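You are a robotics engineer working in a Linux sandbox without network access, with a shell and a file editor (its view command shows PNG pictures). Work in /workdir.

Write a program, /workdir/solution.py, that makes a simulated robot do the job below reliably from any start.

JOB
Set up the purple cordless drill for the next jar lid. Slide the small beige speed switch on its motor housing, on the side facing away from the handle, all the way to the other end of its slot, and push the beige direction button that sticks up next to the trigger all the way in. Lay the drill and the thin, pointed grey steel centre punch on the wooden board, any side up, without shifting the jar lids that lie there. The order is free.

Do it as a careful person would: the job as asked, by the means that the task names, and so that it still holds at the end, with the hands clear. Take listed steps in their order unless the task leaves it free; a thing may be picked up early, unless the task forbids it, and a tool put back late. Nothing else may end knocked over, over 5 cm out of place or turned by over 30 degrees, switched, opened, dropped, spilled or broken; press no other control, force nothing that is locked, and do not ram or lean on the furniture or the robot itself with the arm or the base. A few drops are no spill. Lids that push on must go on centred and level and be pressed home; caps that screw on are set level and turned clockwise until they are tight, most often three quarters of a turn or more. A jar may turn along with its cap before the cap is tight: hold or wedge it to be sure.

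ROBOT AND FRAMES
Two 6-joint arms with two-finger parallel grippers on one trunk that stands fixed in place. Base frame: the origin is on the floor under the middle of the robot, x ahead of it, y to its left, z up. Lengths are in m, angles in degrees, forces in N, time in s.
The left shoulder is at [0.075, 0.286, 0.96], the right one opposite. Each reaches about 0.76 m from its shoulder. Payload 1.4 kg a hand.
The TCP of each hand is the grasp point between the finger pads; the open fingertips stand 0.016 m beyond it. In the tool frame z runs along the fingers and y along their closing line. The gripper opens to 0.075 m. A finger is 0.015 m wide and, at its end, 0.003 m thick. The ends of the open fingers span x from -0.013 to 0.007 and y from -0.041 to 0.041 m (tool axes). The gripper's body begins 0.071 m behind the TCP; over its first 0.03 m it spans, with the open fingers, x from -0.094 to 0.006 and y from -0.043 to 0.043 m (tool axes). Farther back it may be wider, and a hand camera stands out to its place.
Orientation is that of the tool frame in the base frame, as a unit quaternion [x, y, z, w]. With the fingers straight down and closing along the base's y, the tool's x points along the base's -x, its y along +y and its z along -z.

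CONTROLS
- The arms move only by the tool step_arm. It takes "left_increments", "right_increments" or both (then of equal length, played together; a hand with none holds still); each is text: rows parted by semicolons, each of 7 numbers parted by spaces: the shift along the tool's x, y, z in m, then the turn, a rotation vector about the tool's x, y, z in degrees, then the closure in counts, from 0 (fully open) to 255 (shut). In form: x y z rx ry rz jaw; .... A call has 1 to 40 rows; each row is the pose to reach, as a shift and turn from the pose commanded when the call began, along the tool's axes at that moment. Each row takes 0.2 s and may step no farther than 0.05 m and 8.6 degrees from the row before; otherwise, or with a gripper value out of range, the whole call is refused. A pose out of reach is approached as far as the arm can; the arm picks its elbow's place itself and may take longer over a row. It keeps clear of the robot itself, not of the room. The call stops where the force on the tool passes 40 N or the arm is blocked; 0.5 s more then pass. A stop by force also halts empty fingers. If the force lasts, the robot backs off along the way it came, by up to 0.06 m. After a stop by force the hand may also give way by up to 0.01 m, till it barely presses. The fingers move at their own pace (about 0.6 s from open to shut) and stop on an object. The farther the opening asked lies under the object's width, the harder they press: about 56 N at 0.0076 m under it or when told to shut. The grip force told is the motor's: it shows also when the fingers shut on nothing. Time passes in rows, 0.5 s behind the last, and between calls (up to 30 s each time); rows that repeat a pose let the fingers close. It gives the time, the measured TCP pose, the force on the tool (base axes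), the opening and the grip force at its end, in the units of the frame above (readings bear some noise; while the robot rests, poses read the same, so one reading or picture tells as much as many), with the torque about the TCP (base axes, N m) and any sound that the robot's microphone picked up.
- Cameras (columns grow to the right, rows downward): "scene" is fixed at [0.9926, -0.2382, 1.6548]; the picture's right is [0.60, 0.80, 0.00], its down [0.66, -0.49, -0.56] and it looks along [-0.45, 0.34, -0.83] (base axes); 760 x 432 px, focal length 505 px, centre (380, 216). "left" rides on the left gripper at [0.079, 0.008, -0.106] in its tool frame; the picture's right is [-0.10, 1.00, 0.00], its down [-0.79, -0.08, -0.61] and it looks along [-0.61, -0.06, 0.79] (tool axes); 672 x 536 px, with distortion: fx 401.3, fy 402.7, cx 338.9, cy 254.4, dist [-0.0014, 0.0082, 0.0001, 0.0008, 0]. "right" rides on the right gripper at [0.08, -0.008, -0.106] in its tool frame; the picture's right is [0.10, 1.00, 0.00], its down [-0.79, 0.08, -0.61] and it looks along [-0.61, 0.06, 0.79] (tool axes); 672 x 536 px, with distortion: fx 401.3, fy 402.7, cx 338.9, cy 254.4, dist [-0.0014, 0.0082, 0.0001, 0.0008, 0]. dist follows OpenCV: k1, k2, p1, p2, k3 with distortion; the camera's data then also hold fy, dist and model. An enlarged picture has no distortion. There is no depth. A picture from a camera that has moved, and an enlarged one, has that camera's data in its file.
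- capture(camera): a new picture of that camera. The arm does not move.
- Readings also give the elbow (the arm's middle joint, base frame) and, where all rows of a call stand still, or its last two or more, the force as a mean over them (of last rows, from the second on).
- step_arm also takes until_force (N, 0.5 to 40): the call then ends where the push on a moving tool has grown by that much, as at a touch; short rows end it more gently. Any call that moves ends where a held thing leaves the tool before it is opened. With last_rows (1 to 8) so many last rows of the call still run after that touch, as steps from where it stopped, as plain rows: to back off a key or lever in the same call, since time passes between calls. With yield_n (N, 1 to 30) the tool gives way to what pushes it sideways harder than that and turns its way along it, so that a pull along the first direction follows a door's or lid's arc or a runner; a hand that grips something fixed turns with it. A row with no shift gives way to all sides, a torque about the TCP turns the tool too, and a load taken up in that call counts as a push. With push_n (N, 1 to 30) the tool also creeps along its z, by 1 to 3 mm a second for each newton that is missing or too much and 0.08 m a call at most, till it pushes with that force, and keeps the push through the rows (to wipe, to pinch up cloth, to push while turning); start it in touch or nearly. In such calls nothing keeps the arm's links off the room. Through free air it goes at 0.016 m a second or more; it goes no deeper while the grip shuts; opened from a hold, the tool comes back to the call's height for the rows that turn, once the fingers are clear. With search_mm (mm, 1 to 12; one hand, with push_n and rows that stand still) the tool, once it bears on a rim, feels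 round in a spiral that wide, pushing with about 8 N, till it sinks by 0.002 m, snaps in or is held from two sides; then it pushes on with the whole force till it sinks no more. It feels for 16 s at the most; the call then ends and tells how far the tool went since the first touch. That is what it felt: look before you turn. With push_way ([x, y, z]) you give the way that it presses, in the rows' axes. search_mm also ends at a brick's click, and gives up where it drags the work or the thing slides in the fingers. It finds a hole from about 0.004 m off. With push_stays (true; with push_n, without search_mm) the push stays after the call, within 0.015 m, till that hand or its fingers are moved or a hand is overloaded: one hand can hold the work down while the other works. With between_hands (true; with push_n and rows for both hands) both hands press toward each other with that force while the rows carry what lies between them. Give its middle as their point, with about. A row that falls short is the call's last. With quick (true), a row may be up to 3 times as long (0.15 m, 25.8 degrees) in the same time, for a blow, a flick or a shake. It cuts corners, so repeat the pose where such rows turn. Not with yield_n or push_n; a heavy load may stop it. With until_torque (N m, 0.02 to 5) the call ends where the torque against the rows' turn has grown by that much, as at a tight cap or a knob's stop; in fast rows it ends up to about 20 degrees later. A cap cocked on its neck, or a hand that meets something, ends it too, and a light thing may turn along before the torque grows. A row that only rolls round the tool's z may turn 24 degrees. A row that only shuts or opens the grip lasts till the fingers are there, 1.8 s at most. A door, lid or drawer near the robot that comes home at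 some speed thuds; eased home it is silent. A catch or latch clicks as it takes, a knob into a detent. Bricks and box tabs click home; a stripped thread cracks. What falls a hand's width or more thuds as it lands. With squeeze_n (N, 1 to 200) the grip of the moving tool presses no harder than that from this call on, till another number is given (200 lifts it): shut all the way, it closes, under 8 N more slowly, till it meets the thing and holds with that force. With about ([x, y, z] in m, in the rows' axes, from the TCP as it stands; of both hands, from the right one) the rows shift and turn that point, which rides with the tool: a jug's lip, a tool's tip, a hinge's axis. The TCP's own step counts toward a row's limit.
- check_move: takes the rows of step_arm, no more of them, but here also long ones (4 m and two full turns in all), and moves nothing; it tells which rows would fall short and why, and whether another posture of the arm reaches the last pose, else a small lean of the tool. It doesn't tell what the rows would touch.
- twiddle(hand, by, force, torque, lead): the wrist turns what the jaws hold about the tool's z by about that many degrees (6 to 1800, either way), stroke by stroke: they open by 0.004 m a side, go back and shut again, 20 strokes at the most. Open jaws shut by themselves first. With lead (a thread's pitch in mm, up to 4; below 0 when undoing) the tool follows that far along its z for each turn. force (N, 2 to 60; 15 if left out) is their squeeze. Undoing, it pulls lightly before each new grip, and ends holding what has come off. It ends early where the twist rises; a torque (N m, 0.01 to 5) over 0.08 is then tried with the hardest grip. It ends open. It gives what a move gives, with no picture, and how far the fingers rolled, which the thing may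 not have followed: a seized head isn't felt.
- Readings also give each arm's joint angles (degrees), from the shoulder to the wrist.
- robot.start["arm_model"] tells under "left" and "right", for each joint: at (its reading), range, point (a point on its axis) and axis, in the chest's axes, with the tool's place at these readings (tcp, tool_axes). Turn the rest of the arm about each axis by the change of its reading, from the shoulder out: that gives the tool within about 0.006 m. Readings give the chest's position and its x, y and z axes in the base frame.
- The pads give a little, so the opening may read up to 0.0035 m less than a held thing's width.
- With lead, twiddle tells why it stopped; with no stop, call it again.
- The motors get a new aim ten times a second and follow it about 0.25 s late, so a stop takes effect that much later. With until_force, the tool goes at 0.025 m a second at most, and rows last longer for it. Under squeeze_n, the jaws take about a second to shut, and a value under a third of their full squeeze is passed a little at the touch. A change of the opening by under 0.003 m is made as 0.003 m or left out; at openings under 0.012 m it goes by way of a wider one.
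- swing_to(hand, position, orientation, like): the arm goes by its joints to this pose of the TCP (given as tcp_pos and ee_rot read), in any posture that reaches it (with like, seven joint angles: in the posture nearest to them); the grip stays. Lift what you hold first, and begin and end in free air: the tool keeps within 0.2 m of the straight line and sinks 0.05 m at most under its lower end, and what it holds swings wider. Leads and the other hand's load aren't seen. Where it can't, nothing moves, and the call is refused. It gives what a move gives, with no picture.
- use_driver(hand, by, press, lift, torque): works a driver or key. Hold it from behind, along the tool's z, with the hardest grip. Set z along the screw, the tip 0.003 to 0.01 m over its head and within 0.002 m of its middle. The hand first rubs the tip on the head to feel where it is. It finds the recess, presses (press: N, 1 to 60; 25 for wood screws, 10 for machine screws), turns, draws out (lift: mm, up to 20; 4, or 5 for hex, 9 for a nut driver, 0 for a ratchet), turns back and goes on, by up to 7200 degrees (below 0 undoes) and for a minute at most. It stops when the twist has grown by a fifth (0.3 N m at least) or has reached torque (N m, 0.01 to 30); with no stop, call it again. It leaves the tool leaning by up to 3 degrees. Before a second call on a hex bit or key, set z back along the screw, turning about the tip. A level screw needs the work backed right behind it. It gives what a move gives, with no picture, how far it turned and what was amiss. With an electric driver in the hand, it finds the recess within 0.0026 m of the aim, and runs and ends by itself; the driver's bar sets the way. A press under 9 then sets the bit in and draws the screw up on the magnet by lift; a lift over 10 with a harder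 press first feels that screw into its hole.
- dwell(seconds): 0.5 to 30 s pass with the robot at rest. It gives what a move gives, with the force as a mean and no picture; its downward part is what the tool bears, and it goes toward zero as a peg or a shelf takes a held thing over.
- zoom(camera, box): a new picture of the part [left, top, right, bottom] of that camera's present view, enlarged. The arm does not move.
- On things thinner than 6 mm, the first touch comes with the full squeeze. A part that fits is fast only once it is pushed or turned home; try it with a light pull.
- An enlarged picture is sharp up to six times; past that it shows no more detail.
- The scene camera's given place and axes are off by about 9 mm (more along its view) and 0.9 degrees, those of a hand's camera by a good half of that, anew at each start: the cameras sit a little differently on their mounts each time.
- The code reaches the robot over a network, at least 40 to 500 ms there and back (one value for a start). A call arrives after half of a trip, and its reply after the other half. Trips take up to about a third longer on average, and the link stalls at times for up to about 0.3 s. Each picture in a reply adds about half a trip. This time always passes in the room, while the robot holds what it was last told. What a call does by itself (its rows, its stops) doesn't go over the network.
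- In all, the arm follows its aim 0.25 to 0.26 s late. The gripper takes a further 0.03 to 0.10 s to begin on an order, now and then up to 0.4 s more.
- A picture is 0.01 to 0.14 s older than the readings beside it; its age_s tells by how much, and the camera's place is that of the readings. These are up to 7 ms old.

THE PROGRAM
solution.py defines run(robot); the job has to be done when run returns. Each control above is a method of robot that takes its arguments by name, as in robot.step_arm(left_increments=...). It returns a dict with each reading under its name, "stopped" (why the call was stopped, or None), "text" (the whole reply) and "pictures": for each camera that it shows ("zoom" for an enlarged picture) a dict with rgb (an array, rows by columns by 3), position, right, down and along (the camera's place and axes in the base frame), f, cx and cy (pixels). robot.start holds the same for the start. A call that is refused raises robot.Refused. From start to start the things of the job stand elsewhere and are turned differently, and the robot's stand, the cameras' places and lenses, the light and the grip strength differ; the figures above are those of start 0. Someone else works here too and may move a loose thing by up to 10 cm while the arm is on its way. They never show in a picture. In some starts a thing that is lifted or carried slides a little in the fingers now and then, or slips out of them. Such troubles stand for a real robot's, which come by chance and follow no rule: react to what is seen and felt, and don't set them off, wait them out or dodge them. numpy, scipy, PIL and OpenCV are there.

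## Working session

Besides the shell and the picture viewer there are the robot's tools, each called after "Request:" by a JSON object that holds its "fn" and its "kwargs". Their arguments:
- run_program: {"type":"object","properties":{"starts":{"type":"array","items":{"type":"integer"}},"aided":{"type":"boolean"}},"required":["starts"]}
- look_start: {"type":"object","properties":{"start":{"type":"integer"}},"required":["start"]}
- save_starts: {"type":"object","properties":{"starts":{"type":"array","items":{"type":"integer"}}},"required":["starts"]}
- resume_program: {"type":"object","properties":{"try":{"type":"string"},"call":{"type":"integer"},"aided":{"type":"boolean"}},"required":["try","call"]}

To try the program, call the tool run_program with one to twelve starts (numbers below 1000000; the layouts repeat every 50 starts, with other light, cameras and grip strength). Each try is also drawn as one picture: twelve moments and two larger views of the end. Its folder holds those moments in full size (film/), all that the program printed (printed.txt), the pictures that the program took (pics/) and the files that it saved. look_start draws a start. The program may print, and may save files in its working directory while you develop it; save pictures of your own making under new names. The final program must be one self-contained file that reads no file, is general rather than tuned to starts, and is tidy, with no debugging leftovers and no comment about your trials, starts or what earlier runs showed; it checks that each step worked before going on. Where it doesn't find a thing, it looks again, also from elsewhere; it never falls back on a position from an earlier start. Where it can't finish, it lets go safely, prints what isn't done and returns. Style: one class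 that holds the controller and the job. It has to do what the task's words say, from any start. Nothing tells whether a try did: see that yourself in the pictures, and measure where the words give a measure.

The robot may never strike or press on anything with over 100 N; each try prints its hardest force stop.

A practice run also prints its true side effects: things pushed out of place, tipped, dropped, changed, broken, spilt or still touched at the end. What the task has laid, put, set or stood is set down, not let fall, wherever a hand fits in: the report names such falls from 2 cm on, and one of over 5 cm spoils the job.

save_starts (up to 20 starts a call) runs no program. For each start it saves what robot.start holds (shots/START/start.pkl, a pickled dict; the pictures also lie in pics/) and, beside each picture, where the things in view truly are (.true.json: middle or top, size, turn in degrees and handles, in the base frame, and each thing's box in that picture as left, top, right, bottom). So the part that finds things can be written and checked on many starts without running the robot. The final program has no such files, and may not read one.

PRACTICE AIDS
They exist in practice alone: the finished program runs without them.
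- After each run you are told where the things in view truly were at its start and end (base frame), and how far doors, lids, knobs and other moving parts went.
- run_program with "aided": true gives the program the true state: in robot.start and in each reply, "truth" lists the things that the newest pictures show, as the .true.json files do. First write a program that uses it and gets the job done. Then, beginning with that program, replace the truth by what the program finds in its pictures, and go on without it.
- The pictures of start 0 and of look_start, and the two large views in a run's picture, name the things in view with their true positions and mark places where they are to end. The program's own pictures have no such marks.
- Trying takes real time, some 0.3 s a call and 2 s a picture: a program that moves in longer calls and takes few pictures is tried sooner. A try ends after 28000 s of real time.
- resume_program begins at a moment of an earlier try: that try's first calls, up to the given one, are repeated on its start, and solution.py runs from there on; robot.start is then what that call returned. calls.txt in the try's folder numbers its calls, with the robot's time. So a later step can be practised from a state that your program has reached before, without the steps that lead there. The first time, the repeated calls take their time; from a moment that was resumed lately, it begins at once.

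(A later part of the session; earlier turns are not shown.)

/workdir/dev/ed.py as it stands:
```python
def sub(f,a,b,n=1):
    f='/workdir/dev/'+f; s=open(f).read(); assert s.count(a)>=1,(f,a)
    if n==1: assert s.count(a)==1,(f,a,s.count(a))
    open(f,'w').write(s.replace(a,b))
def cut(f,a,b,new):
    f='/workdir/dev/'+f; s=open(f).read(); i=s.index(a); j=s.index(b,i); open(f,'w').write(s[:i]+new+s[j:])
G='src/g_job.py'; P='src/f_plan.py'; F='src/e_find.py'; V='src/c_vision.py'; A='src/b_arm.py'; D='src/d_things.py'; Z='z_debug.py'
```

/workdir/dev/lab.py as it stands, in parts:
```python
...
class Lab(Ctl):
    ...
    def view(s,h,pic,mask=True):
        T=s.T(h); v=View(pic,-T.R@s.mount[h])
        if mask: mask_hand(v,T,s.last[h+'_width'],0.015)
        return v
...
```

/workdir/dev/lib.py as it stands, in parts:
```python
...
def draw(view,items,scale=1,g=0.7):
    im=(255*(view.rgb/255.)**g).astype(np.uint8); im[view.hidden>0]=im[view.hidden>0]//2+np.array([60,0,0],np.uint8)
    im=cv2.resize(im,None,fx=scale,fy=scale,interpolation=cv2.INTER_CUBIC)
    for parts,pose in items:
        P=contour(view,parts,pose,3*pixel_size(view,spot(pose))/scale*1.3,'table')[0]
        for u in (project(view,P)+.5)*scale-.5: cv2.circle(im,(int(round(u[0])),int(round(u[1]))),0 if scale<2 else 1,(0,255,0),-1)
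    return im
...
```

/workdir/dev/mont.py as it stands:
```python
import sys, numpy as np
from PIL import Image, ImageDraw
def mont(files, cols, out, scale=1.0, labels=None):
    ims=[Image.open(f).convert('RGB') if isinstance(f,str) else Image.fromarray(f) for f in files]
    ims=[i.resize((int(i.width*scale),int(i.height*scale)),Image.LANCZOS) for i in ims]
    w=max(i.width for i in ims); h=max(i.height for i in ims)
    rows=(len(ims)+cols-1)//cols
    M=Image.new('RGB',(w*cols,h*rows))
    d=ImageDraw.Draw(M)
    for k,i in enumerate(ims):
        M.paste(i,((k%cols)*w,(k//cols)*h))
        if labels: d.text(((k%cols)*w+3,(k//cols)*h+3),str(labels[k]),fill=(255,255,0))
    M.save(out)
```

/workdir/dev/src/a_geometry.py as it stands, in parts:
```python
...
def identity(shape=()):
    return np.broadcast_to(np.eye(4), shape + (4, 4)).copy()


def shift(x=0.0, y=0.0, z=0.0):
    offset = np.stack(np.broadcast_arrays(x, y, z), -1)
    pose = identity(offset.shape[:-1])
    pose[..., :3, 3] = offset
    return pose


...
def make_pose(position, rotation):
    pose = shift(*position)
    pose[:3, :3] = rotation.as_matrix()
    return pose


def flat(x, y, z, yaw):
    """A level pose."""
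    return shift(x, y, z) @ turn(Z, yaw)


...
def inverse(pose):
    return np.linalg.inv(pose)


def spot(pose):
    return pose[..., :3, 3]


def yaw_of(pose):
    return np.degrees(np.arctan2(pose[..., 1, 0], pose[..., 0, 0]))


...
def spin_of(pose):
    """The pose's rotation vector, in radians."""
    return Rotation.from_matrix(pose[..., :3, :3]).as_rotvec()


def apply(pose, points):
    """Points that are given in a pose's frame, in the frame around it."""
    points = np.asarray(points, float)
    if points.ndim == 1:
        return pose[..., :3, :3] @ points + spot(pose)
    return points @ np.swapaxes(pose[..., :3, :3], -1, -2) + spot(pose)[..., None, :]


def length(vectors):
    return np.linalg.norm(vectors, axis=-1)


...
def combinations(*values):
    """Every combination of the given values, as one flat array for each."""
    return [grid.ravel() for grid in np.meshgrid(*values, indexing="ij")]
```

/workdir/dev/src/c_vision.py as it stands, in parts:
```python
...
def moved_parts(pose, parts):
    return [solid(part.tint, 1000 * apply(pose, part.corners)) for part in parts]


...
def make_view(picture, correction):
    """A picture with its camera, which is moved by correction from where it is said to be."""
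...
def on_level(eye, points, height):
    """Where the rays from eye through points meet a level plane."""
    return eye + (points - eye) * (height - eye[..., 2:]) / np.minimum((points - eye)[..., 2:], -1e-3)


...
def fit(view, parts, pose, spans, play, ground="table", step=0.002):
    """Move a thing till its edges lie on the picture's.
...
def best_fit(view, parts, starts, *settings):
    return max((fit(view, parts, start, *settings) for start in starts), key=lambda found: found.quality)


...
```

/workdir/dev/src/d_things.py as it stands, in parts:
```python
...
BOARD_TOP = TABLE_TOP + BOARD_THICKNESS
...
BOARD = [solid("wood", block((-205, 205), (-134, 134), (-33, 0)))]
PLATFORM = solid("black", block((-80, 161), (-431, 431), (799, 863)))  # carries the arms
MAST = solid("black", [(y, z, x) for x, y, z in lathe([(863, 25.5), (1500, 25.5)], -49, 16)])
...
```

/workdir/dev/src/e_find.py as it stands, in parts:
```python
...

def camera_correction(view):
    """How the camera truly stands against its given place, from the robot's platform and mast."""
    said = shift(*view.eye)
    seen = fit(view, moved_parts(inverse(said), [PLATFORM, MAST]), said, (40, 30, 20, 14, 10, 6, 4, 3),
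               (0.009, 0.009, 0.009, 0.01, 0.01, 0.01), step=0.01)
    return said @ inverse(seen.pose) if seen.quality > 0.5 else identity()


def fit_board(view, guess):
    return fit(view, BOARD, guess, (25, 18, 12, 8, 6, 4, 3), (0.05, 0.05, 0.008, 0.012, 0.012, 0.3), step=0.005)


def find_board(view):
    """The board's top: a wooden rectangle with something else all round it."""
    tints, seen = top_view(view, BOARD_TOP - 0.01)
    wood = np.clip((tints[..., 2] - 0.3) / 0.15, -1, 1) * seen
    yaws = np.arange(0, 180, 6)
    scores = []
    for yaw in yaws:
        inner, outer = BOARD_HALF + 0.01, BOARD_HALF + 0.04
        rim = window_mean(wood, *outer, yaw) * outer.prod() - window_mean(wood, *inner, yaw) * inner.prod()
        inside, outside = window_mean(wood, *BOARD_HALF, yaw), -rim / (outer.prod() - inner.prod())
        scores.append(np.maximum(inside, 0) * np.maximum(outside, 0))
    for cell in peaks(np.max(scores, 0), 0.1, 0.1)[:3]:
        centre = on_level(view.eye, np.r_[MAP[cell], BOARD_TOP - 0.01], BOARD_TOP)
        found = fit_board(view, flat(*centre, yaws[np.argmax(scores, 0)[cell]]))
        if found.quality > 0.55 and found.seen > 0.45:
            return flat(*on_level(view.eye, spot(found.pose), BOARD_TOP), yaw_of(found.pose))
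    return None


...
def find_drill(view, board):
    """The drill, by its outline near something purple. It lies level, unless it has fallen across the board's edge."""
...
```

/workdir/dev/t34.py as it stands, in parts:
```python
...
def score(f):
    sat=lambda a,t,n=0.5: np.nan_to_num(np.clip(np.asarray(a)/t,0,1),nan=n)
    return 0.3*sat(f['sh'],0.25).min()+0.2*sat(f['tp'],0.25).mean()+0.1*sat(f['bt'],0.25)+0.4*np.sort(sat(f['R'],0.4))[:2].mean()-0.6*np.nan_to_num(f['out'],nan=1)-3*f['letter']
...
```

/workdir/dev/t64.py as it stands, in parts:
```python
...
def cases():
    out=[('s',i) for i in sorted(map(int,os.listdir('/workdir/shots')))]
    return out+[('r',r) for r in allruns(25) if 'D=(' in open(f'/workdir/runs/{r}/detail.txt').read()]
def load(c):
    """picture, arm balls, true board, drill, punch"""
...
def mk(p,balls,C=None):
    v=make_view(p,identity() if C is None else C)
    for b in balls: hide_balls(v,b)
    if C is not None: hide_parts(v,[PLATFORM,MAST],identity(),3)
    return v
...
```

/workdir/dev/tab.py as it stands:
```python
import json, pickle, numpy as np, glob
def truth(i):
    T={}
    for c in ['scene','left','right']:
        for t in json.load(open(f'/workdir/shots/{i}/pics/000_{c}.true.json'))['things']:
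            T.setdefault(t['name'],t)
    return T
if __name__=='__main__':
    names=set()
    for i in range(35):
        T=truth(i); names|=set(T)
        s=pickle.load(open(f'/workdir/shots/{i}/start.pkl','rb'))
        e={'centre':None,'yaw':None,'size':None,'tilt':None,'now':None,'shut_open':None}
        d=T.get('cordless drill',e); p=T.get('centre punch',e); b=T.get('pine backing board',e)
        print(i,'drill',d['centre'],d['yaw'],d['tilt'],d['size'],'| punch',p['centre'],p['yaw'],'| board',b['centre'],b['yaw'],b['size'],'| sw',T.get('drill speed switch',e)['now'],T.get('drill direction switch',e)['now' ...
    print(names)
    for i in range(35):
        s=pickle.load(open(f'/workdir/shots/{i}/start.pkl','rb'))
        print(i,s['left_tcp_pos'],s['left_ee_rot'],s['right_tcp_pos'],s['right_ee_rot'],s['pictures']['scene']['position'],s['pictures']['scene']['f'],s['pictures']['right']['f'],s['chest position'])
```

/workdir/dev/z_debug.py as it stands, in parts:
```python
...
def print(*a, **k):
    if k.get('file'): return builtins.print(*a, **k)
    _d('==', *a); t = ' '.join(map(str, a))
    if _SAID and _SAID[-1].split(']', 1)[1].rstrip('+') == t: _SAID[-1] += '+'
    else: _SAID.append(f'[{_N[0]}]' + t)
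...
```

View /workdir/view/t65.png

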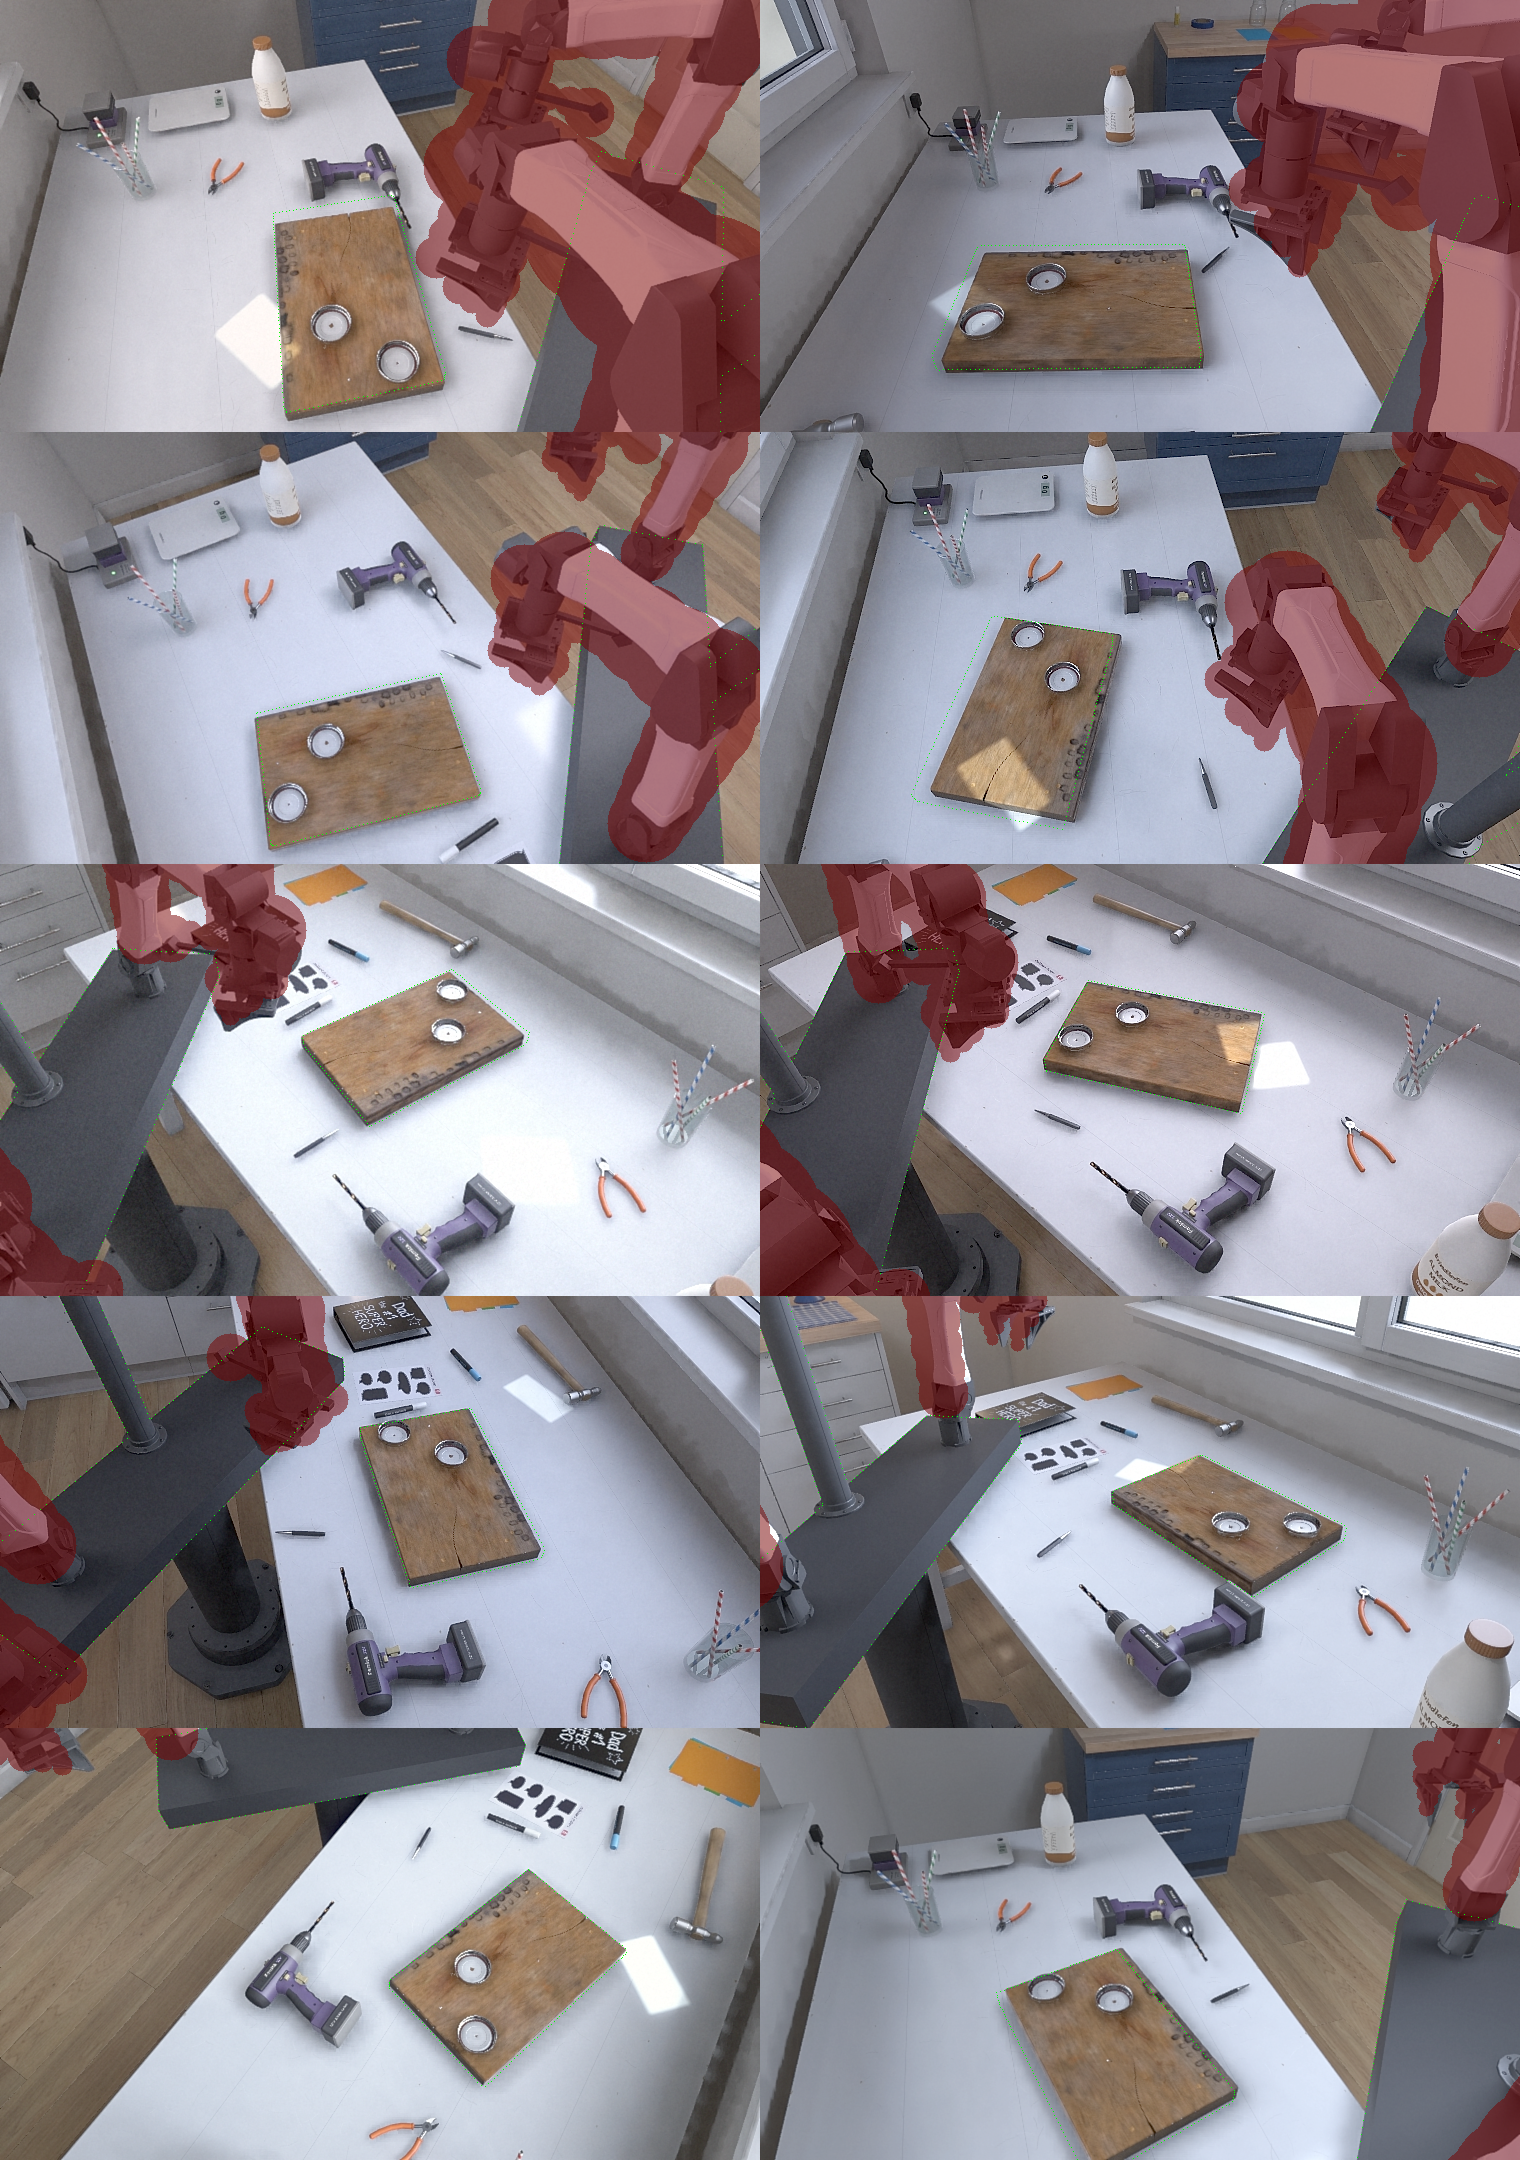

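```bash
cd /workdir/dev; cp -r src bak/src_ctx9a; python3 - <<'E'
from ed import *
cut(F,'def camera_correction','def find_board','''def camera_correction(view):
    """How the camera truly stands against its given place, from the robot's platform and mast."""
    said = shift(*view.eye)
    turns = np.c_[tuple(combinations((0, -1.3, 1.3), (0, -1.3, 1.3), [0]))] @ view.axes.T
    starts = [make_pose(view.eye, spin) for spin in Rotation.from_rotvec(turns, degrees=True)]
    seen = best_fit(view, moved_parts(inverse(said), [PLATFORM, MAST]), starts, (30, 20, 14, 10, 6, 4, 3),
                    (0.009, 0.009, 0.009, 0.012, 0.012, 0.012), "table", 0.01)
    return said @ inverse(seen.pose) if seen.quality > 0.5 else identity()


def fit_board(view, guess):
    return best_fit(view, BOARD, shift(z=[0, -0.015, 0.015]) @ guess, (25, 18, 12, 8, 6, 4, 3),
                    (0.05, 0.05, 0.012, 0.025, 0.025, 0.3), "table", 0.005)


''')
sub(F,'if found.quality > 0.55 and found.seen > 0.45:','if found.seen > 0.35 and found.quality + found.seen > 1.25:')
E
time python3 t64.py /tmp/b1.pkl
```

```text
202
qc [0.571 0.634 0.724 0.818 0.874 0.923 1.   ] 0
seenc [0.039 0.105 0.249 0.529 0.677 0.737 0.758] 0
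qb [0.739 0.821 0.856 0.901 0.94  0.958 0.967] 0
seenb [0.588 0.715 1.    1.    1.    1.    1.   ] 0
eb [ 0.349  1.752  2.855  5.734  9.93  21.153 28.724] 0
yb [0.002 0.012 0.034 0.256 0.619 0.87  1.019] 0
qd [0.63  0.642 0.676 0.74  0.791 0.818 0.832] 0
seend [0.842 0.921 0.981 1.    1.    1.    1.   ] 0
ed [ 1.629  2.082  3.424  6.079  9.383 17.002 57.332] 0
yd [0.    0.007 0.041 0.182 0.441 0.653 1.01 ] 0
spin [0.092 0.184 0.315 0.77  1.291 1.526 1.805] 0
('s', 32) [ 0.57  0.12  0.9   1.   21.84 -0.03  0.64  1.   38.43 -0.83  1.8 ]
('s', 104) [ 1.    0.08  0.92  1.   15.27  0.03  0.67  0.89 26.78 -0.38  0.24]
('s', 129) [ 0.85  0.11  0.93  1.   21.24 -0.56  0.76  1.   11.19 -1.01  0.96]
('s', 135) [ 0.9   0.11  0.89  1.   21.43 -0.3   0.72  0.96 12.03 -0.14  0.64]
('s', 155) [ 0.62  0.18  0.88  1.   21.43 -0.6   0.74  0.92 17.05 -0.09  0.72]
('r', '028_start90') [ 0.8   0.29  0.88  1.   28.72 -0.15  0.67  1.   57.33 -0.64  1.24]
real	3m58.218s
user	7m21.424s
sys	0m5.019s
```

```bash
cd /workdir/dev; cat > t66.py <<'E'
from t64 import *
def corr(view):
    said = shift(*view.eye)
    turns = np.c_[tuple(combinations((0, -1.3, 1.3), (0, -1.3, 1.3), [0]))] @ view.axes.T
    starts = [make_pose(view.eye, spin) for spin in Rotation.from_rotvec(turns, degrees=True)]
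    parts=moved_parts(inverse(said), [PLATFORM, MAST])
    return [(o.quality,o.seen,said@inverse(o.pose),o.pose) for o in [fit(view,parts,s,(30, 20, 14, 10, 6, 4, 3),(0.009, 0.009, 0.009, 0.012, 0.012, 0.012),'table',0.01) for s in starts]]
ims=[]
for c in [('r','028_start90'),('r','031_start555308'),('s',129),('s',32)]:
    p,balls,B,D,P=load(c); v0=mk(p,balls); R=corr(v0)
    f=fit_board(v0,find_board(v0)); print(c,'board',round(f.quality,2))
    for q,s,C,po in R:
        b=C@f.pose
        eye=apply(C,v0.eye)
        print('  q %.2f seen %.2f'%(q,s),np.degrees(spin_of(C)).round(1),(1000*(eye-v0.eye)).round(),'board tilt %.2f dz %.0f'%(np.degrees(np.arccos(b[2,2])),1000*(b[2,3]-BOARD_TOP)),'err',(1000*(on_level(eye,spot(b),BOARD_TOP)-spot(B))[:2]).round())
    C=max(R,key=lambda r:r[0])[2]
    v2=make_view(p,C); v2.hidden=v0.hidden
    ims.append(cv2.resize(draw(v2,[([PLATFORM,MAST],identity()),(BOARD,flat(*spot(B)[:2],BOARD_TOP,yaw_of(B)))],2),(1520,864)))
cv2.imwrite('../view/t65.png',ims[0][...,::-1])
E
python3 t66.py
```

```text
('r', '028_start90') board 0.89
  q 0.74 seen 0.31 [ 0.  -0.2 -0.1] [ 5. -1. -0.] board tilt 0.57 dz 4 err [5. 4.]
  q 0.07 seen 0.33 [-0.1  0.5 -0.9] [ 2.  1. -2.] board tilt 0.73 dz -3 err [-20.   4.]
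  q 0.74 seen 0.31 [ 0.1 -0.5 -0.1] [-1. -1.  2.] board tilt 0.76 dz 8 err [8. 2.]
  q 0.80 seen 0.29 [-1.1 -0.6 -0.2] [-1.  0. -0.] board tilt 1.72 dz 20 err [ 14. -25.]
  q 0.65 seen 0.29 [-1.6 -0.3 -0.3] [4. 0. 0.] board tilt 2.13 dz 24 err [ 16. -37.]
  q 0.01 seen 0.28 [-0.7 -1.3  0.9] [-1. -0. -0.] board tilt 1.83 dz 22 err [ 41. -10.]
  q 0.72 seen 0.31 [ 1.   0.1 -0. ] [ 8. -1.  1.] board tilt 0.50 dz -10 err [-2. 31.]
  q 0.06 seen 0.34 [ 0.2  1.3 -1. ] [ 0. -2.  3.] board tilt 1.27 dz -8 err [-39.   7.]
  q 0.69 seen 0.31 [ 1.5 -0.3  0. ] [ 3. -1.  0.] board tilt 1.08 dz -13 err [-3. 42.]
('r', '031_start555308') board 0.78
  q 0.50 seen 0.24 [0.1 0.3 0.4] [-4. -0.  1.] board tilt 1.93 dz -25 err [-14.   3.]
  q 0.62 seen 0.25 [-0.7  0.7  0.5] [ 3. -3.  4.] board tilt 1.32 dz -17 err [ -8. -14.]
  q 0.57 seen 0.24 [ 0.3 -0.1  0.5] [-9.  0.  2.] board tilt 2.35 dz -24 err [-14.   6.]
  q 0.59 seen 0.25 [-1.  -0.   0.6] [-7. -0.  1.] board tilt 2.02 dz -13 err [ -7. -17.]
  q 0.17 seen 0.25 [-1.3 -0.  -0.4] [ 4.  1. -2.] board tilt 2.08 dz -14 err [ -5. -24.]
  q 0.05 seen 0.23 [-1.1 -1.3  1. ] [-0. -1.  2.] board tilt 3.29 dz -6 err [ 22. -22.]
  q 0.57 seen 0.24 [1.4 0.6 0.3] [-1.  1. -1.] board tilt 2.58 dz -40 err [-22.  29.]
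  q 0.53 seen 0.24 [1.1 1.  0.2] [ 5.  0. -1.] board tilt 2.14 dz -40 err [-21.  24.]
  q 0.58 seen 0.24 [1.5 0.2 0.3] [-6.  0.  0.] board tilt 2.92 dz -38 err [-21.  29.]
('s', 129) board 0.95
  q 0.78 seen 0.12 [-0.2 -0.3 -0.2] [-1.  0. -3.] board tilt 0.57 dz 2 err [ 2. 15.]
  q 0.77 seen 0.11 [ 0.2 -0.6 -0.6] [-5. -1.  1.] board tilt 0.77 dz 12 err [ 7. 29.]
  q 0.77 seen 0.13 [-0.5 -0.   0.5] [ 2.  1. -9.] board tilt 0.79 dz -7 err [-6.  2.]
  q 0.55 seen 0.11 [ 1.  -0.1 -0.3] [ 4. -0. -3.] board tilt 1.68 dz 18 err [ 5. 47.]
  q 0.57 seen 0.11 [ 1.5 -0.5 -0.9] [-1. -0.  1.] board tilt 1.99 dz 27 err [12. 62.]
  q 0.16 seen 0.13 [1.  1.4 0.7] [0. 1. 1.] board tilt 2.69 dz 24 err [-33.  52.]
  q 0.76 seen 0.14 [-1.1 -0.3  0.2] [ 1. -0.  1.] board tilt 0.74 dz -4 err [-1. -3.]
  q 0.85 seen 0.11 [-0.4 -0.6 -0.6] [-3.  2.  6.] board tilt 0.16 dz 8 err [ 8. 20.]
  q 0.70 seen 0.14 [-1.4  0.1  0.4] [ 6.  4. -3.] board tilt 1.22 dz -11 err [ -3. -10.]
('s', 32) board 0.92
  q 0.50 seen 0.10 [-0.2  0.2  0.2] [-2. -1.  2.] board tilt 0.25 dz -9 err [ -6. -15.]
  q 0.31 seen 0.09 [-0.4  0.5 -0.6] [ 5. -0. -1.] board tilt 0.60 dz -12 err [ -9. -19.]
  q 0.54 seen 0.11 [ 0.2 -0.2  0.5] [-9.  0.  3.] board tilt 0.34 dz -10 err [-6. -7.]
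  q 0.33 seen 0.09 [-1.1 -0.2 -0.1] [-5.  0.  0.] board tilt 1.18 dz -3 err [ -3. -30.]
  q 0.25 seen 0.08 [-1.6  0.1 -0.7] [ 3. -0. -0.] board tilt 1.58 dz -2 err [ -4. -40.]
  q 0.12 seen 0.09 [-0.6 -1.5  0.8] [-0.  1. -1.] board tilt 1.64 dz -1 err [ 24. -20.]
  q 0.46 seen 0.11 [1.2 0.5 0.3] [ 1. -0. -0.] board tilt 1.28 dz -22 err [-11.  10.]
  q 0.35 seen 0.11 [ 1.   0.8 -0.3] [ 8. -0. -3.] board tilt 1.23 dz -24 err [-13.   6.]
  q 0.57 seen 0.12 [1.6 0.2 0.7] [-7.  0.  0.] board tilt 1.63 dz -23 err [-12.  18.]
```

View /workdir/view/t65.png

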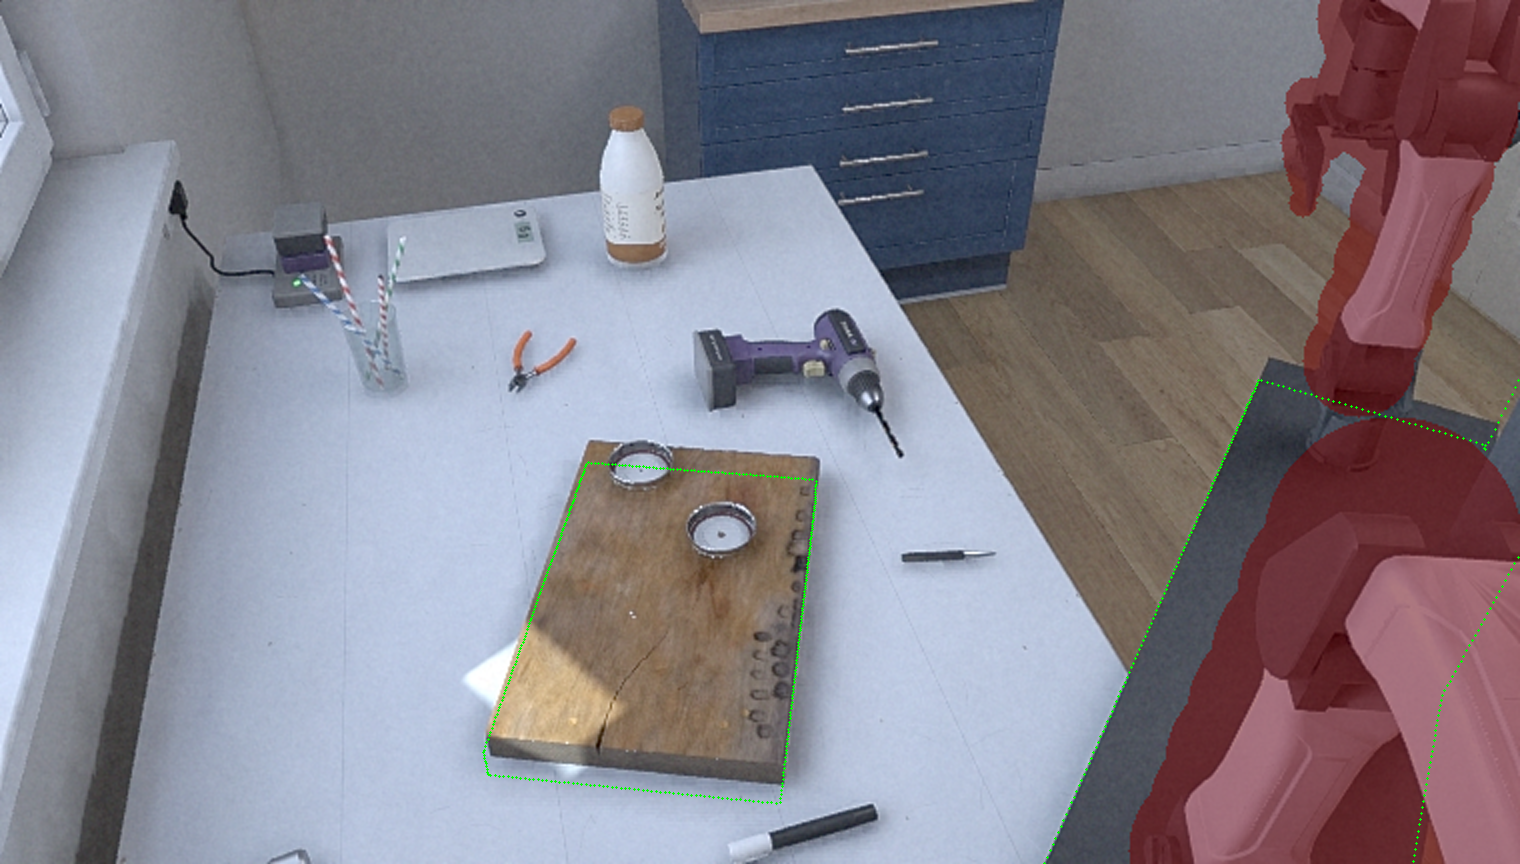

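```bash
cd /workdir/dev; cat > t67.py <<'E'
from t64 import *
def one(c):
    p,balls,B,D,P=load(c); view=mk(p,balls)
    said = shift(*view.eye)
    turns = np.c_[tuple(combinations((0, -1.3, 1.3), (0, -1.3, 1.3), [0]))] @ view.axes.T
    starts = [make_pose(view.eye, spin) for spin in Rotation.from_rotvec(turns, degrees=True)]
    parts=moved_parts(inverse(said), [PLATFORM, MAST])
    b=find_board(view); f=fit_board(view,b) if b is not None else None
    d=find_drill(view,b)
    R=[(o.quality,o.seen,said@inverse(o.pose)) for o in [fit(view,parts,s,(30, 20, 14, 10, 6, 4, 3),(0.009, 0.009, 0.009, 0.012, 0.012, 0.012),'table',0.01) for s in starts]]
    return c,view.eye,None if f is None else f.pose,d,B,D,R
if __name__=='__main__': pickle.dump(Pool(2).map(one,cases(),4),open('/tmp/cand.pkl','wb'))
E
time python3 t67.py; cat > t68.py <<'E'
from lib import *
data=pickle.load(open('/tmp/cand.pkl','rb'))
print('no board',[c[0] for c in data if c[2] is None],'no drill',[c[0] for c in data if c[3] is None])
A=[];names=[]
for c,eye,f,d,B,D,R in data:
    if f is None or d is None or D is None or B is None: continue
    rows=[]
    for q,s,C in R+[(0.0,0.0,identity())]:
        b=C@f; e=apply(C,eye)
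        eb=length((on_level(e,spot(b),BOARD_TOP)-spot(B))[:2]); ed=length((on_level(e,apply(C,spot(d)),D[2,3])-spot(D))[:2])
        rows.append((q,s,np.degrees(length(spin_of(C))),np.degrees(np.arccos(b[2,2])),1000*abs(b[2,3]-BOARD_TOP),1000*max(eb,ed)))
    A.append(rows);names.append(c)
A=np.array(A); q,s,spin,tilt,dz,err=np.moveaxis(A,-1,0)
def show(n,score):
    e=err[np.arange(len(A)),score.argmax(1)]; print(n,np.percentile(e,[50,90,98,100]).round(1),e.mean().round(2),(e>15).sum(),[(names[i][1],round(e[i])) for i in np.argsort(-e)[:4]])
show('none',-q); show('centre',-np.arange(10)+0*q); show('q',q); show('oracle',-err)
for a in (0.03,0.06,0.1,0.15): show(f'q-{a}spin',q-a*spin)
for a in (0.03,0.06,0.1): show(f'q-{a}spin2',q-a*spin**2)
for a in (0.01,0.02,0.04): show(f'qs-{a}spin',q*s-a*spin)
for a in (0,0.05):
  for b in (0,0.05,0.1,0.2):
    for c in (0,0.005,0.01): show(f'q {a} {b} {c}',q-a*spin-b*tilt-c*dz)
E
python3 t68.py
```

```text
no board [] no drill []
none [16.4 33.6 47.3 88.8] 18.54 115 [(109, 89), (28, 60), (176, 51), (185, 47)]
centre [ 6.5 11.1 41.8 70.1] 8.68 17 [(14, 70), ('031_start227988', 57), (8, 54), (39, 49)]
q [ 6.5 10.6 21.3 56.6] 7.54 9 [('028_start90', 57), (32, 38), (104, 27), (155, 22)]
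oracle [ 5.5  8.5 13.3 21.1] 5.91 4 [(155, 21), (104, 18), (189, 16), ('031_start555308', 16)]
q-0.03spin [ 6.5 10.7 21.1 56.6] 7.47 9 [('028_start90', 57), (104, 27), (155, 22), (129, 21)]
q-0.06spin [ 6.5 10.6 18.2 26.6] 7.25 8 [(104, 27), (155, 22), (129, 21), (135, 21)]
q-0.1spin [ 6.6 10.6 21.1 26.6] 7.31 8 [(104, 27), ('031_start555308', 24), (155, 22), (129, 21)]
q-0.15spin [ 6.5 10.6 21.1 26.6] 7.28 8 [(104, 27), ('031_start555308', 24), (155, 22), (32, 21)]
q-0.03spin2 [ 6.5 10.6 21.1 56.6] 7.47 9 [('028_start90', 57), (104, 27), (155, 22), (129, 21)]
q-0.06spin2 [ 6.6 10.6 21.1 26.6] 7.32 8 [(104, 27), ('031_start555308', 24), (155, 22), (129, 21)]
q-0.1spin2 [ 6.7 10.6 21.1 26.6] 7.3 7 [(104, 27), ('031_start555308', 24), ('031_start824769', 23), (155, 22)]
qs-0.01spin [ 6.5 10.4 16.8 26.6] 7.11 7 [(104, 27), (155, 22), (135, 21), (189, 18)]
qs-0.02spin [ 6.5 10.4 17.3 26.6] 7.16 8 [(104, 27), (155, 22), (135, 21), (189, 18)]
qs-0.04spin [ 6.5 10.6 21.1 26.6] 7.28 9 [(104, 27), ('031_start555308', 24), (155, 22), (32, 21)]
q 0 0 0 [ 6.5 10.6 21.3 56.6] 7.54 9 [('028_start90', 57), (32, 38), (104, 27), (155, 22)]
q 0 0 0.005 [ 6.6 10.5 17.3 26.6] 7.25 7 [(104, 27), (155, 22), (129, 21), (189, 18)]
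q 0 0 0.01 [ 6.7 10.4 23.3 52.2] 7.88 10 [(157, 52), (39, 48), (104, 38), (155, 37)]
q 0 0.05 0 [ 6.5 10.6 18.2 56.6] 7.36 7 [('028_start90', 57), (104, 27), (155, 22), (129, 21)]
q 0 0.05 0.005 [ 6.7 10.6 17.3 26.6] 7.28 7 [(104, 27), (155, 22), (129, 21), (189, 18)]
q 0 0.05 0.01 [ 6.5 10.4 21.2 47.9] 7.45 9 [(39, 48), (171, 23), (104, 22), (155, 22)]
q 0 0.1 0 [ 6.5 10.6 21.2 75.5] 7.55 8 [(117, 76), ('026_start55', 37), (104, 27), (155, 22)]
q 0 0.1 0.005 [ 6.5 10.6 16.3 22. ] 7.1 6 [(104, 22), (155, 22), (129, 21), (197, 17)]
q 0 0.1 0.01 [ 6.5 10.4 17.3 23.4] 7.22 8 [(171, 23), (104, 22), (155, 22), (129, 21)]
q 0 0.2 0 [ 6.5 11.5 21.6 75.5] 7.76 9 [(117, 76), ('026_start55', 37), (7, 31), (104, 22)]
q 0 0.2 0.005 [ 6.4 10.8 21.6 75.5] 7.63 9 [(117, 76), ('026_start55', 37), (196, 30), (104, 22)]
q 0 0.2 0.01 [ 6.5 10.7 21.6 75.5] 7.66 9 [(117, 76), ('026_start55', 37), (196, 30), (104, 22)]
q 0.05 0 0 [ 6.5 10.6 21.1 56.6] 7.47 9 [('028_start90', 57), (104, 27), (155, 22), (129, 21)]
q 0.05 0 0.005 [ 6.6 10.6 17.3 26.6] 7.31 7 [(104, 27), (155, 22), (129, 21), (189, 18)]
q 0.05 0 0.01 [ 6.7 10.2 18.2 47.9] 7.45 7 [(39, 48), (104, 27), ('031_start555308', 22), (155, 22)]
q 0.05 0.05 0 [ 6.5 10.6 18.2 26.6] 7.17 7 [(104, 27), (155, 22), (129, 21), (135, 21)]
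q 0.05 0.05 0.005 [ 6.5 10.1 17.3 26.6] 7.16 7 [(104, 27), (155, 22), (129, 21), (189, 18)]
q 0.05 0.05 0.01 [ 6.6 10.2 17.3 22. ] 7.19 7 [(104, 22), (155, 22), (129, 21), (189, 18)]
q 0.05 0.1 0 [ 6.5 10.6 18.2 75.5] 7.42 7 [(117, 76), (104, 27), (155, 22), (129, 21)]
q 0.05 0.1 0.005 [ 6.5 10.1 17.3 26.6] 7.1 6 [(104, 27), (155, 22), (129, 21), (189, 18)]
q 0.05 0.1 0.01 [ 6.5 10.1 17.3 22. ] 7.13 7 [(104, 22), (155, 22), (129, 21), (189, 18)]
q 0.05 0.2 0 [ 6.5 11.  21.2 75.5] 7.66 9 [(117, 76), ('026_start55', 37), (104, 22), (155, 22)]
q 0.05 0.2 0.005 [ 6.5 10.7 21.2 75.5] 7.57 9 [(117, 76), ('026_start55', 37), (104, 22), (155, 22)]
q 0.05 0.2 0.01 [ 6.4 10.7 21.6 75.5] 7.68 10 [(117, 76), ('026_start55', 37), (196, 30), (104, 22)]
real	4m5.932s
user	7m22.408s
sys	0m4.896s
```

```bash
cd /workdir/dev; python3 - <<'E'
from ed import *
cut(F,'def camera_correction','def fit_board','''def camera_correction(view):
    """How the camera truly stands against its given place: the least turn that meets the robot's platform and mast."""
    said = shift(*view.eye)
    parts = moved_parts(inverse(said), [PLATFORM, MAST])
    turns = np.c_[tuple(combinations((0, -1.3, 1.3), (0, -1.3, 1.3), [0]))] @ view.axes.T
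    fits = [fit(view, parts, make_pose(view.eye, spin), (30, 20, 14, 10, 6, 4, 3), (0.009,) * 3 + (0.012,) * 3, step=0.01)
            for spin in Rotation.from_rotvec(turns, degrees=True)]
    best = max(fits, key=lambda found: found.quality * found.seen - 0.7 * length(spin_of(found.pose)))
    return said @ inverse(best.pose) if best.quality > 0.45 else identity()


''')
sub(F,'''    fits = [fit(view, parts, make_pose(view.eye, spin), (30, 20, 14, 10, 6, 4, 3), (0.009,) * 3 + (0.012,) * 3, step=0.01)
            for spin in Rotation.from_rotvec(turns, degrees=True)]''','''    settings = (30, 20, 14, 10, 6, 4, 3), (0.009, 0.009, 0.009, 0.012, 0.012, 0.012), "table", 0.01
    fits = [fit(view, parts, make_pose(view.eye, spin), *settings) for spin in Rotation.from_rotvec(np.radians(turns))]''')
E
awk 'length>120' src/*.py; cat t59.py; for r in 031_start759573 031_start11504; do cat ../runs/$r/printed.txt; grep -B14 -A3 "off its aim" ../runs/$r/detail.txt | cut -c1-200; done
```

```text
# board_has_moved: false alarms and misses, with synthetic arm masks
exec(open('/workdir/dev/lib.py').read())
rng=np.random.default_rng(0); fa=miss=n=0; t0=time.time()
for i in range(0,50,2):
    st=shot(i); pic=st['pictures']['scene']; C=camera_correction(make_view(pic,identity())); v0=make_view(pic,C)
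    for h in HANDS: hide_balls(v0,arm_balls(h,make_pose(st[h+'_tcp_pos'],Rotation.from_quat(st[h+'_ee_rot'])),0.075))
    B=find_board(v0)
    if B is None: print(i,'no board'); continue
    for k in range(3):
        v=copy.copy(v0); v.hidden=v0.hidden.copy(); h=HANDS[rng.integers(2)]
        tool=shift(*(spot(B)+[rng.uniform(-.1,.05),rng.uniform(-.08,.08),.12]))@pointing(rng.uniform(-60,60),25)
        hide_balls(v,arm_balls(h,tool,0.04)); hide_parts(v,DRILL,flat(*spot(tool),rng.uniform(0,360)),6)
        a=rng.uniform(0,6.28); d=rng.uniform(.03,.1); M=shift(d*np.cos(a),d*np.sin(a))@B@turn(Z,rng.uniform(-10,10))
        x,y=board_has_moved(v,B),board_has_moved(v,M); n+=1; fa+=x; miss+=not y
        if x or not y: print(i,k,x,y,round(d,3),'seen',round(fit_board(v,B).seen,2))
print(n,fa,miss,time.time()-t0)
[9]punch l0 c13 [43]drill r-102 c6 [73]press [98]slide [121]Trouble: the left hand stays 13 mm off its aim. [136]drill r-102 c6 [163]slide [210]drill r78 c17 [235]The job is done. cpu 98
  # 111 l at [ 387 -166  828] err [1 2 1] [0 0 1] F [-6.9, 8.8, -0.7] w 0.0 41.6   
  # 112 capture left D=([319, -283, 793], -16.0, 90) P=([685, 133, 798], 164.0, 30) B=([684, 53, 776], 179.0, 0) sw=0.0 tr=-0.0 L1=([620, 95, 796], -120.0, 180) L2=([526, -7, 796], -106.0, 180)
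  fit drill q 0.63 seen 0.79 moved [-2 -2 -2] [ 2.1 -0.5 -0.3] at [ 317 -289  793]
  switch -0.75
  # 113 l at [ 382 -192  810] err [ 2 -4  0] [ 0 -1  0] F [-9.5, 11.8, 0.4] w 0.0 42.6   
  # 114 l at [ 380 -188  803] err [ 0  1 -7] [0 1 0] F [1.2, -1.1, -0.3] w 0.0 42.2   
  # 115 l at [ 378 -185  801] err [-1  3 -9] [ 0  1 -1] F [-3.5, 3.4, -0.6] w 0.0 41.5   
  # 116 l at [ 379 -188  809] err [-1  0 -1] [0 0 0] F [-0.8, 0.4, -1.6] w 0.0 42.1   
  # 117 capture left D=([319, -283, 793], -16.0, 90) P=([685, 133, 798], 164.0, 30) B=([684, 53, 776], 179.0, 0) sw=0.0 tr=-0.0 L1=([620, 95, 796], -120.0, 180) L2=([526, -7, 796], -106.0, 180)
  fit drill q 0.59 seen 0.78 moved [ 1  1 -1] [ 1.4 -0.4 -0. ] at [ 317 -289  797]
  # 118 l at [ 379 -200  818] err [ 1 -4 20] [-1 -2  1] F [-5.1, 7.1, 0.4] w 0.0 42.4   
  # 119 l at [ 380 -199  813] err [ 2 -3 15] [-1 -1  1] F [-8.1, 9.8, 4.2] w 0.0 42.7   
  # 120 l at [ 374 -191  781] err [ -3   5 -17] [ 1  1 -1] F [0.3, 0.4, 3.4] w 0.0 42.1   
  # 121 l at [ 377 -194  785] err [ -1   2 -13] [0 1 0] F [-0.2, -0.4, -0.6] w 0.0 42.0   
== Trouble: the left hand stays 13 mm off its aim.
  withdraw
  # 122 l at [ 395 -136  863] err [ 0 -2  0] [0 0 0] F [5.3, -5.9, -0.1] w 0.0 41.8   
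  touch_down
[11]punch l0 c9 [21]Trouble: the left hand stays 13 mm off its aim. [30]punch l0 c11 [38]Trouble: the left hand stays 15 mm off its aim. [47]punch l0 c12 [79]drill r180 c7 [108]drill r-102 c8 [132]press [158]slide [207]drill l78 c6 [242]The job is done. cpu 116
   s0 t30>30 up54 to [609 281 798] 40
  travel
  # 12 l at [220  59 919] err [ 0 -1 -1] [0 0 0] F [0.9, 1.6, 1.5] w 0.0751 0.0   
  # 13 capture left D=([707, -195, 793], 135.0, 90) P=([530, -34, 765], 90.0, 0) B=([647, 241, 776], 40.0, 0) sw=0.0 bt=0.004
  tips q 0.83 [ 1.9  0.7 -6.3]
  travel
  # 14 l at [522  34 867] err [-1 -1  3] [-1  0  0] F [-13.7, 4.2, -1.7] w 0.0751 0.1   
  # 16 l at [524  36 866] err [0 0 2] [0 0 0] F [-1.5, 0.0, -0.4] w 0.0281 0.2   
  # 17 capture left D=([707, -195, 793], 135.0, 90) P=([530, -34, 765], 90.0, 0) B=([647, 241, 776], 40.0, 0) sw=0.0 bt=0.004 tr=-0.0 L1=([723, 252, 796], 101.0, 180) L2=([727, 390, 796], 115.0, 180)
  fit punch q 0.75 seen 1.00 moved [ 16 -22   1] [-0.  -0.  -6.1] at [538 -36 766]
  # 18 l at [531  -3 812] err [-10  11  -4] [ 0  0 -1] F [-4.1, 2.2, 2.1] w 0.0281 0.0   
  # 19 l at [529 -10 814] err [-11   3  -2] [0 0 0] F [-3.9, 1.9, 1.9] w 0.0281 0.1   
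  # 20 l at [530 -10 815] err [-11   4  -2] [0 0 0] F [-0.9, 0.5, 1.2] w 0.0281 0.1   
  # 21 l at [530  -7 813] err [-11   7  -3] [0 0 0] F [2.6, -1.0, -0.4] w 0.0281 0.0   
== Trouble: the left hand stays 13 mm off its aim.
  withdraw
  # 22 l at [526  48 888] err [-10   6 -12] [ 0  1 -1] F [-6.8, 2.9, 0.1] w 0.0281 0.2   
  # 23 swing r [0 0 0] 
--
  # 30 swing r [0 0 0] 
  travel
SURVEY [('B', [640, 244, 793], 40), ('drill', [701, -194, 793], 135), ('punch', [523, -14, 765], -91)] lids 2
== punch l0 c11
   s0 t30>30 up66 to [609 281 798] 40
  travel
  # 31 l at [523  38 867] err [0 2 3] [-1  0  0] F [-7.0, 3.0, 0.6] w 0.0747 0.1   
  # 33 l at [524  37 863] err [1 1 0] [0 0 0] F [-8.6, 2.8, -1.2] w 0.0281 0.0   
  # 34 capture left D=([707, -195, 793], 135.0, 90) P=([530, -34, 765], 90.0, 0) B=([647, 241, 776], 40.0, 0) sw=0.0 bt=0.004 tr=-0.0 L1=([723, 252, 796], 101.0, 180) L2=([727, 390, 796], 115.0, 180)
  fit punch q 0.75 seen 1.00 moved [ 13 -24   1] [-0.  -0.  -6.5] at [536 -38 766]
  # 35 l at [528 -10 816] err [-10   6  -1] [0 0 0] F [1.0, -0.2, 0.1] w 0.0281 0.1   
  # 36 l at [523  -9 806] err [-15   7 -10] [1 0 0] F [-6.6, 3.4, 0.7] w 0.0281 0.1   
  # 37 l at [530 -12 819] err [-9  4  3] [0 0 1] F [-2.4, 1.2, 0.2] w 0.0281 0.1   
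  # 38 l at [527  -9 810] err [-11   7  -6] [0 0 0] F [-5.4, 2.3, 0.3] w 0.0281 0.1   
== Trouble: the left hand stays 15 mm off its aim.
  withdraw
  # 39 l at [524  42 889] err [-10   2  -8] [0 0 0] F [-0.5, -0.5, -1.3] w 0.0281 0.0   
  # 40 swing r [0 0 0] 
```

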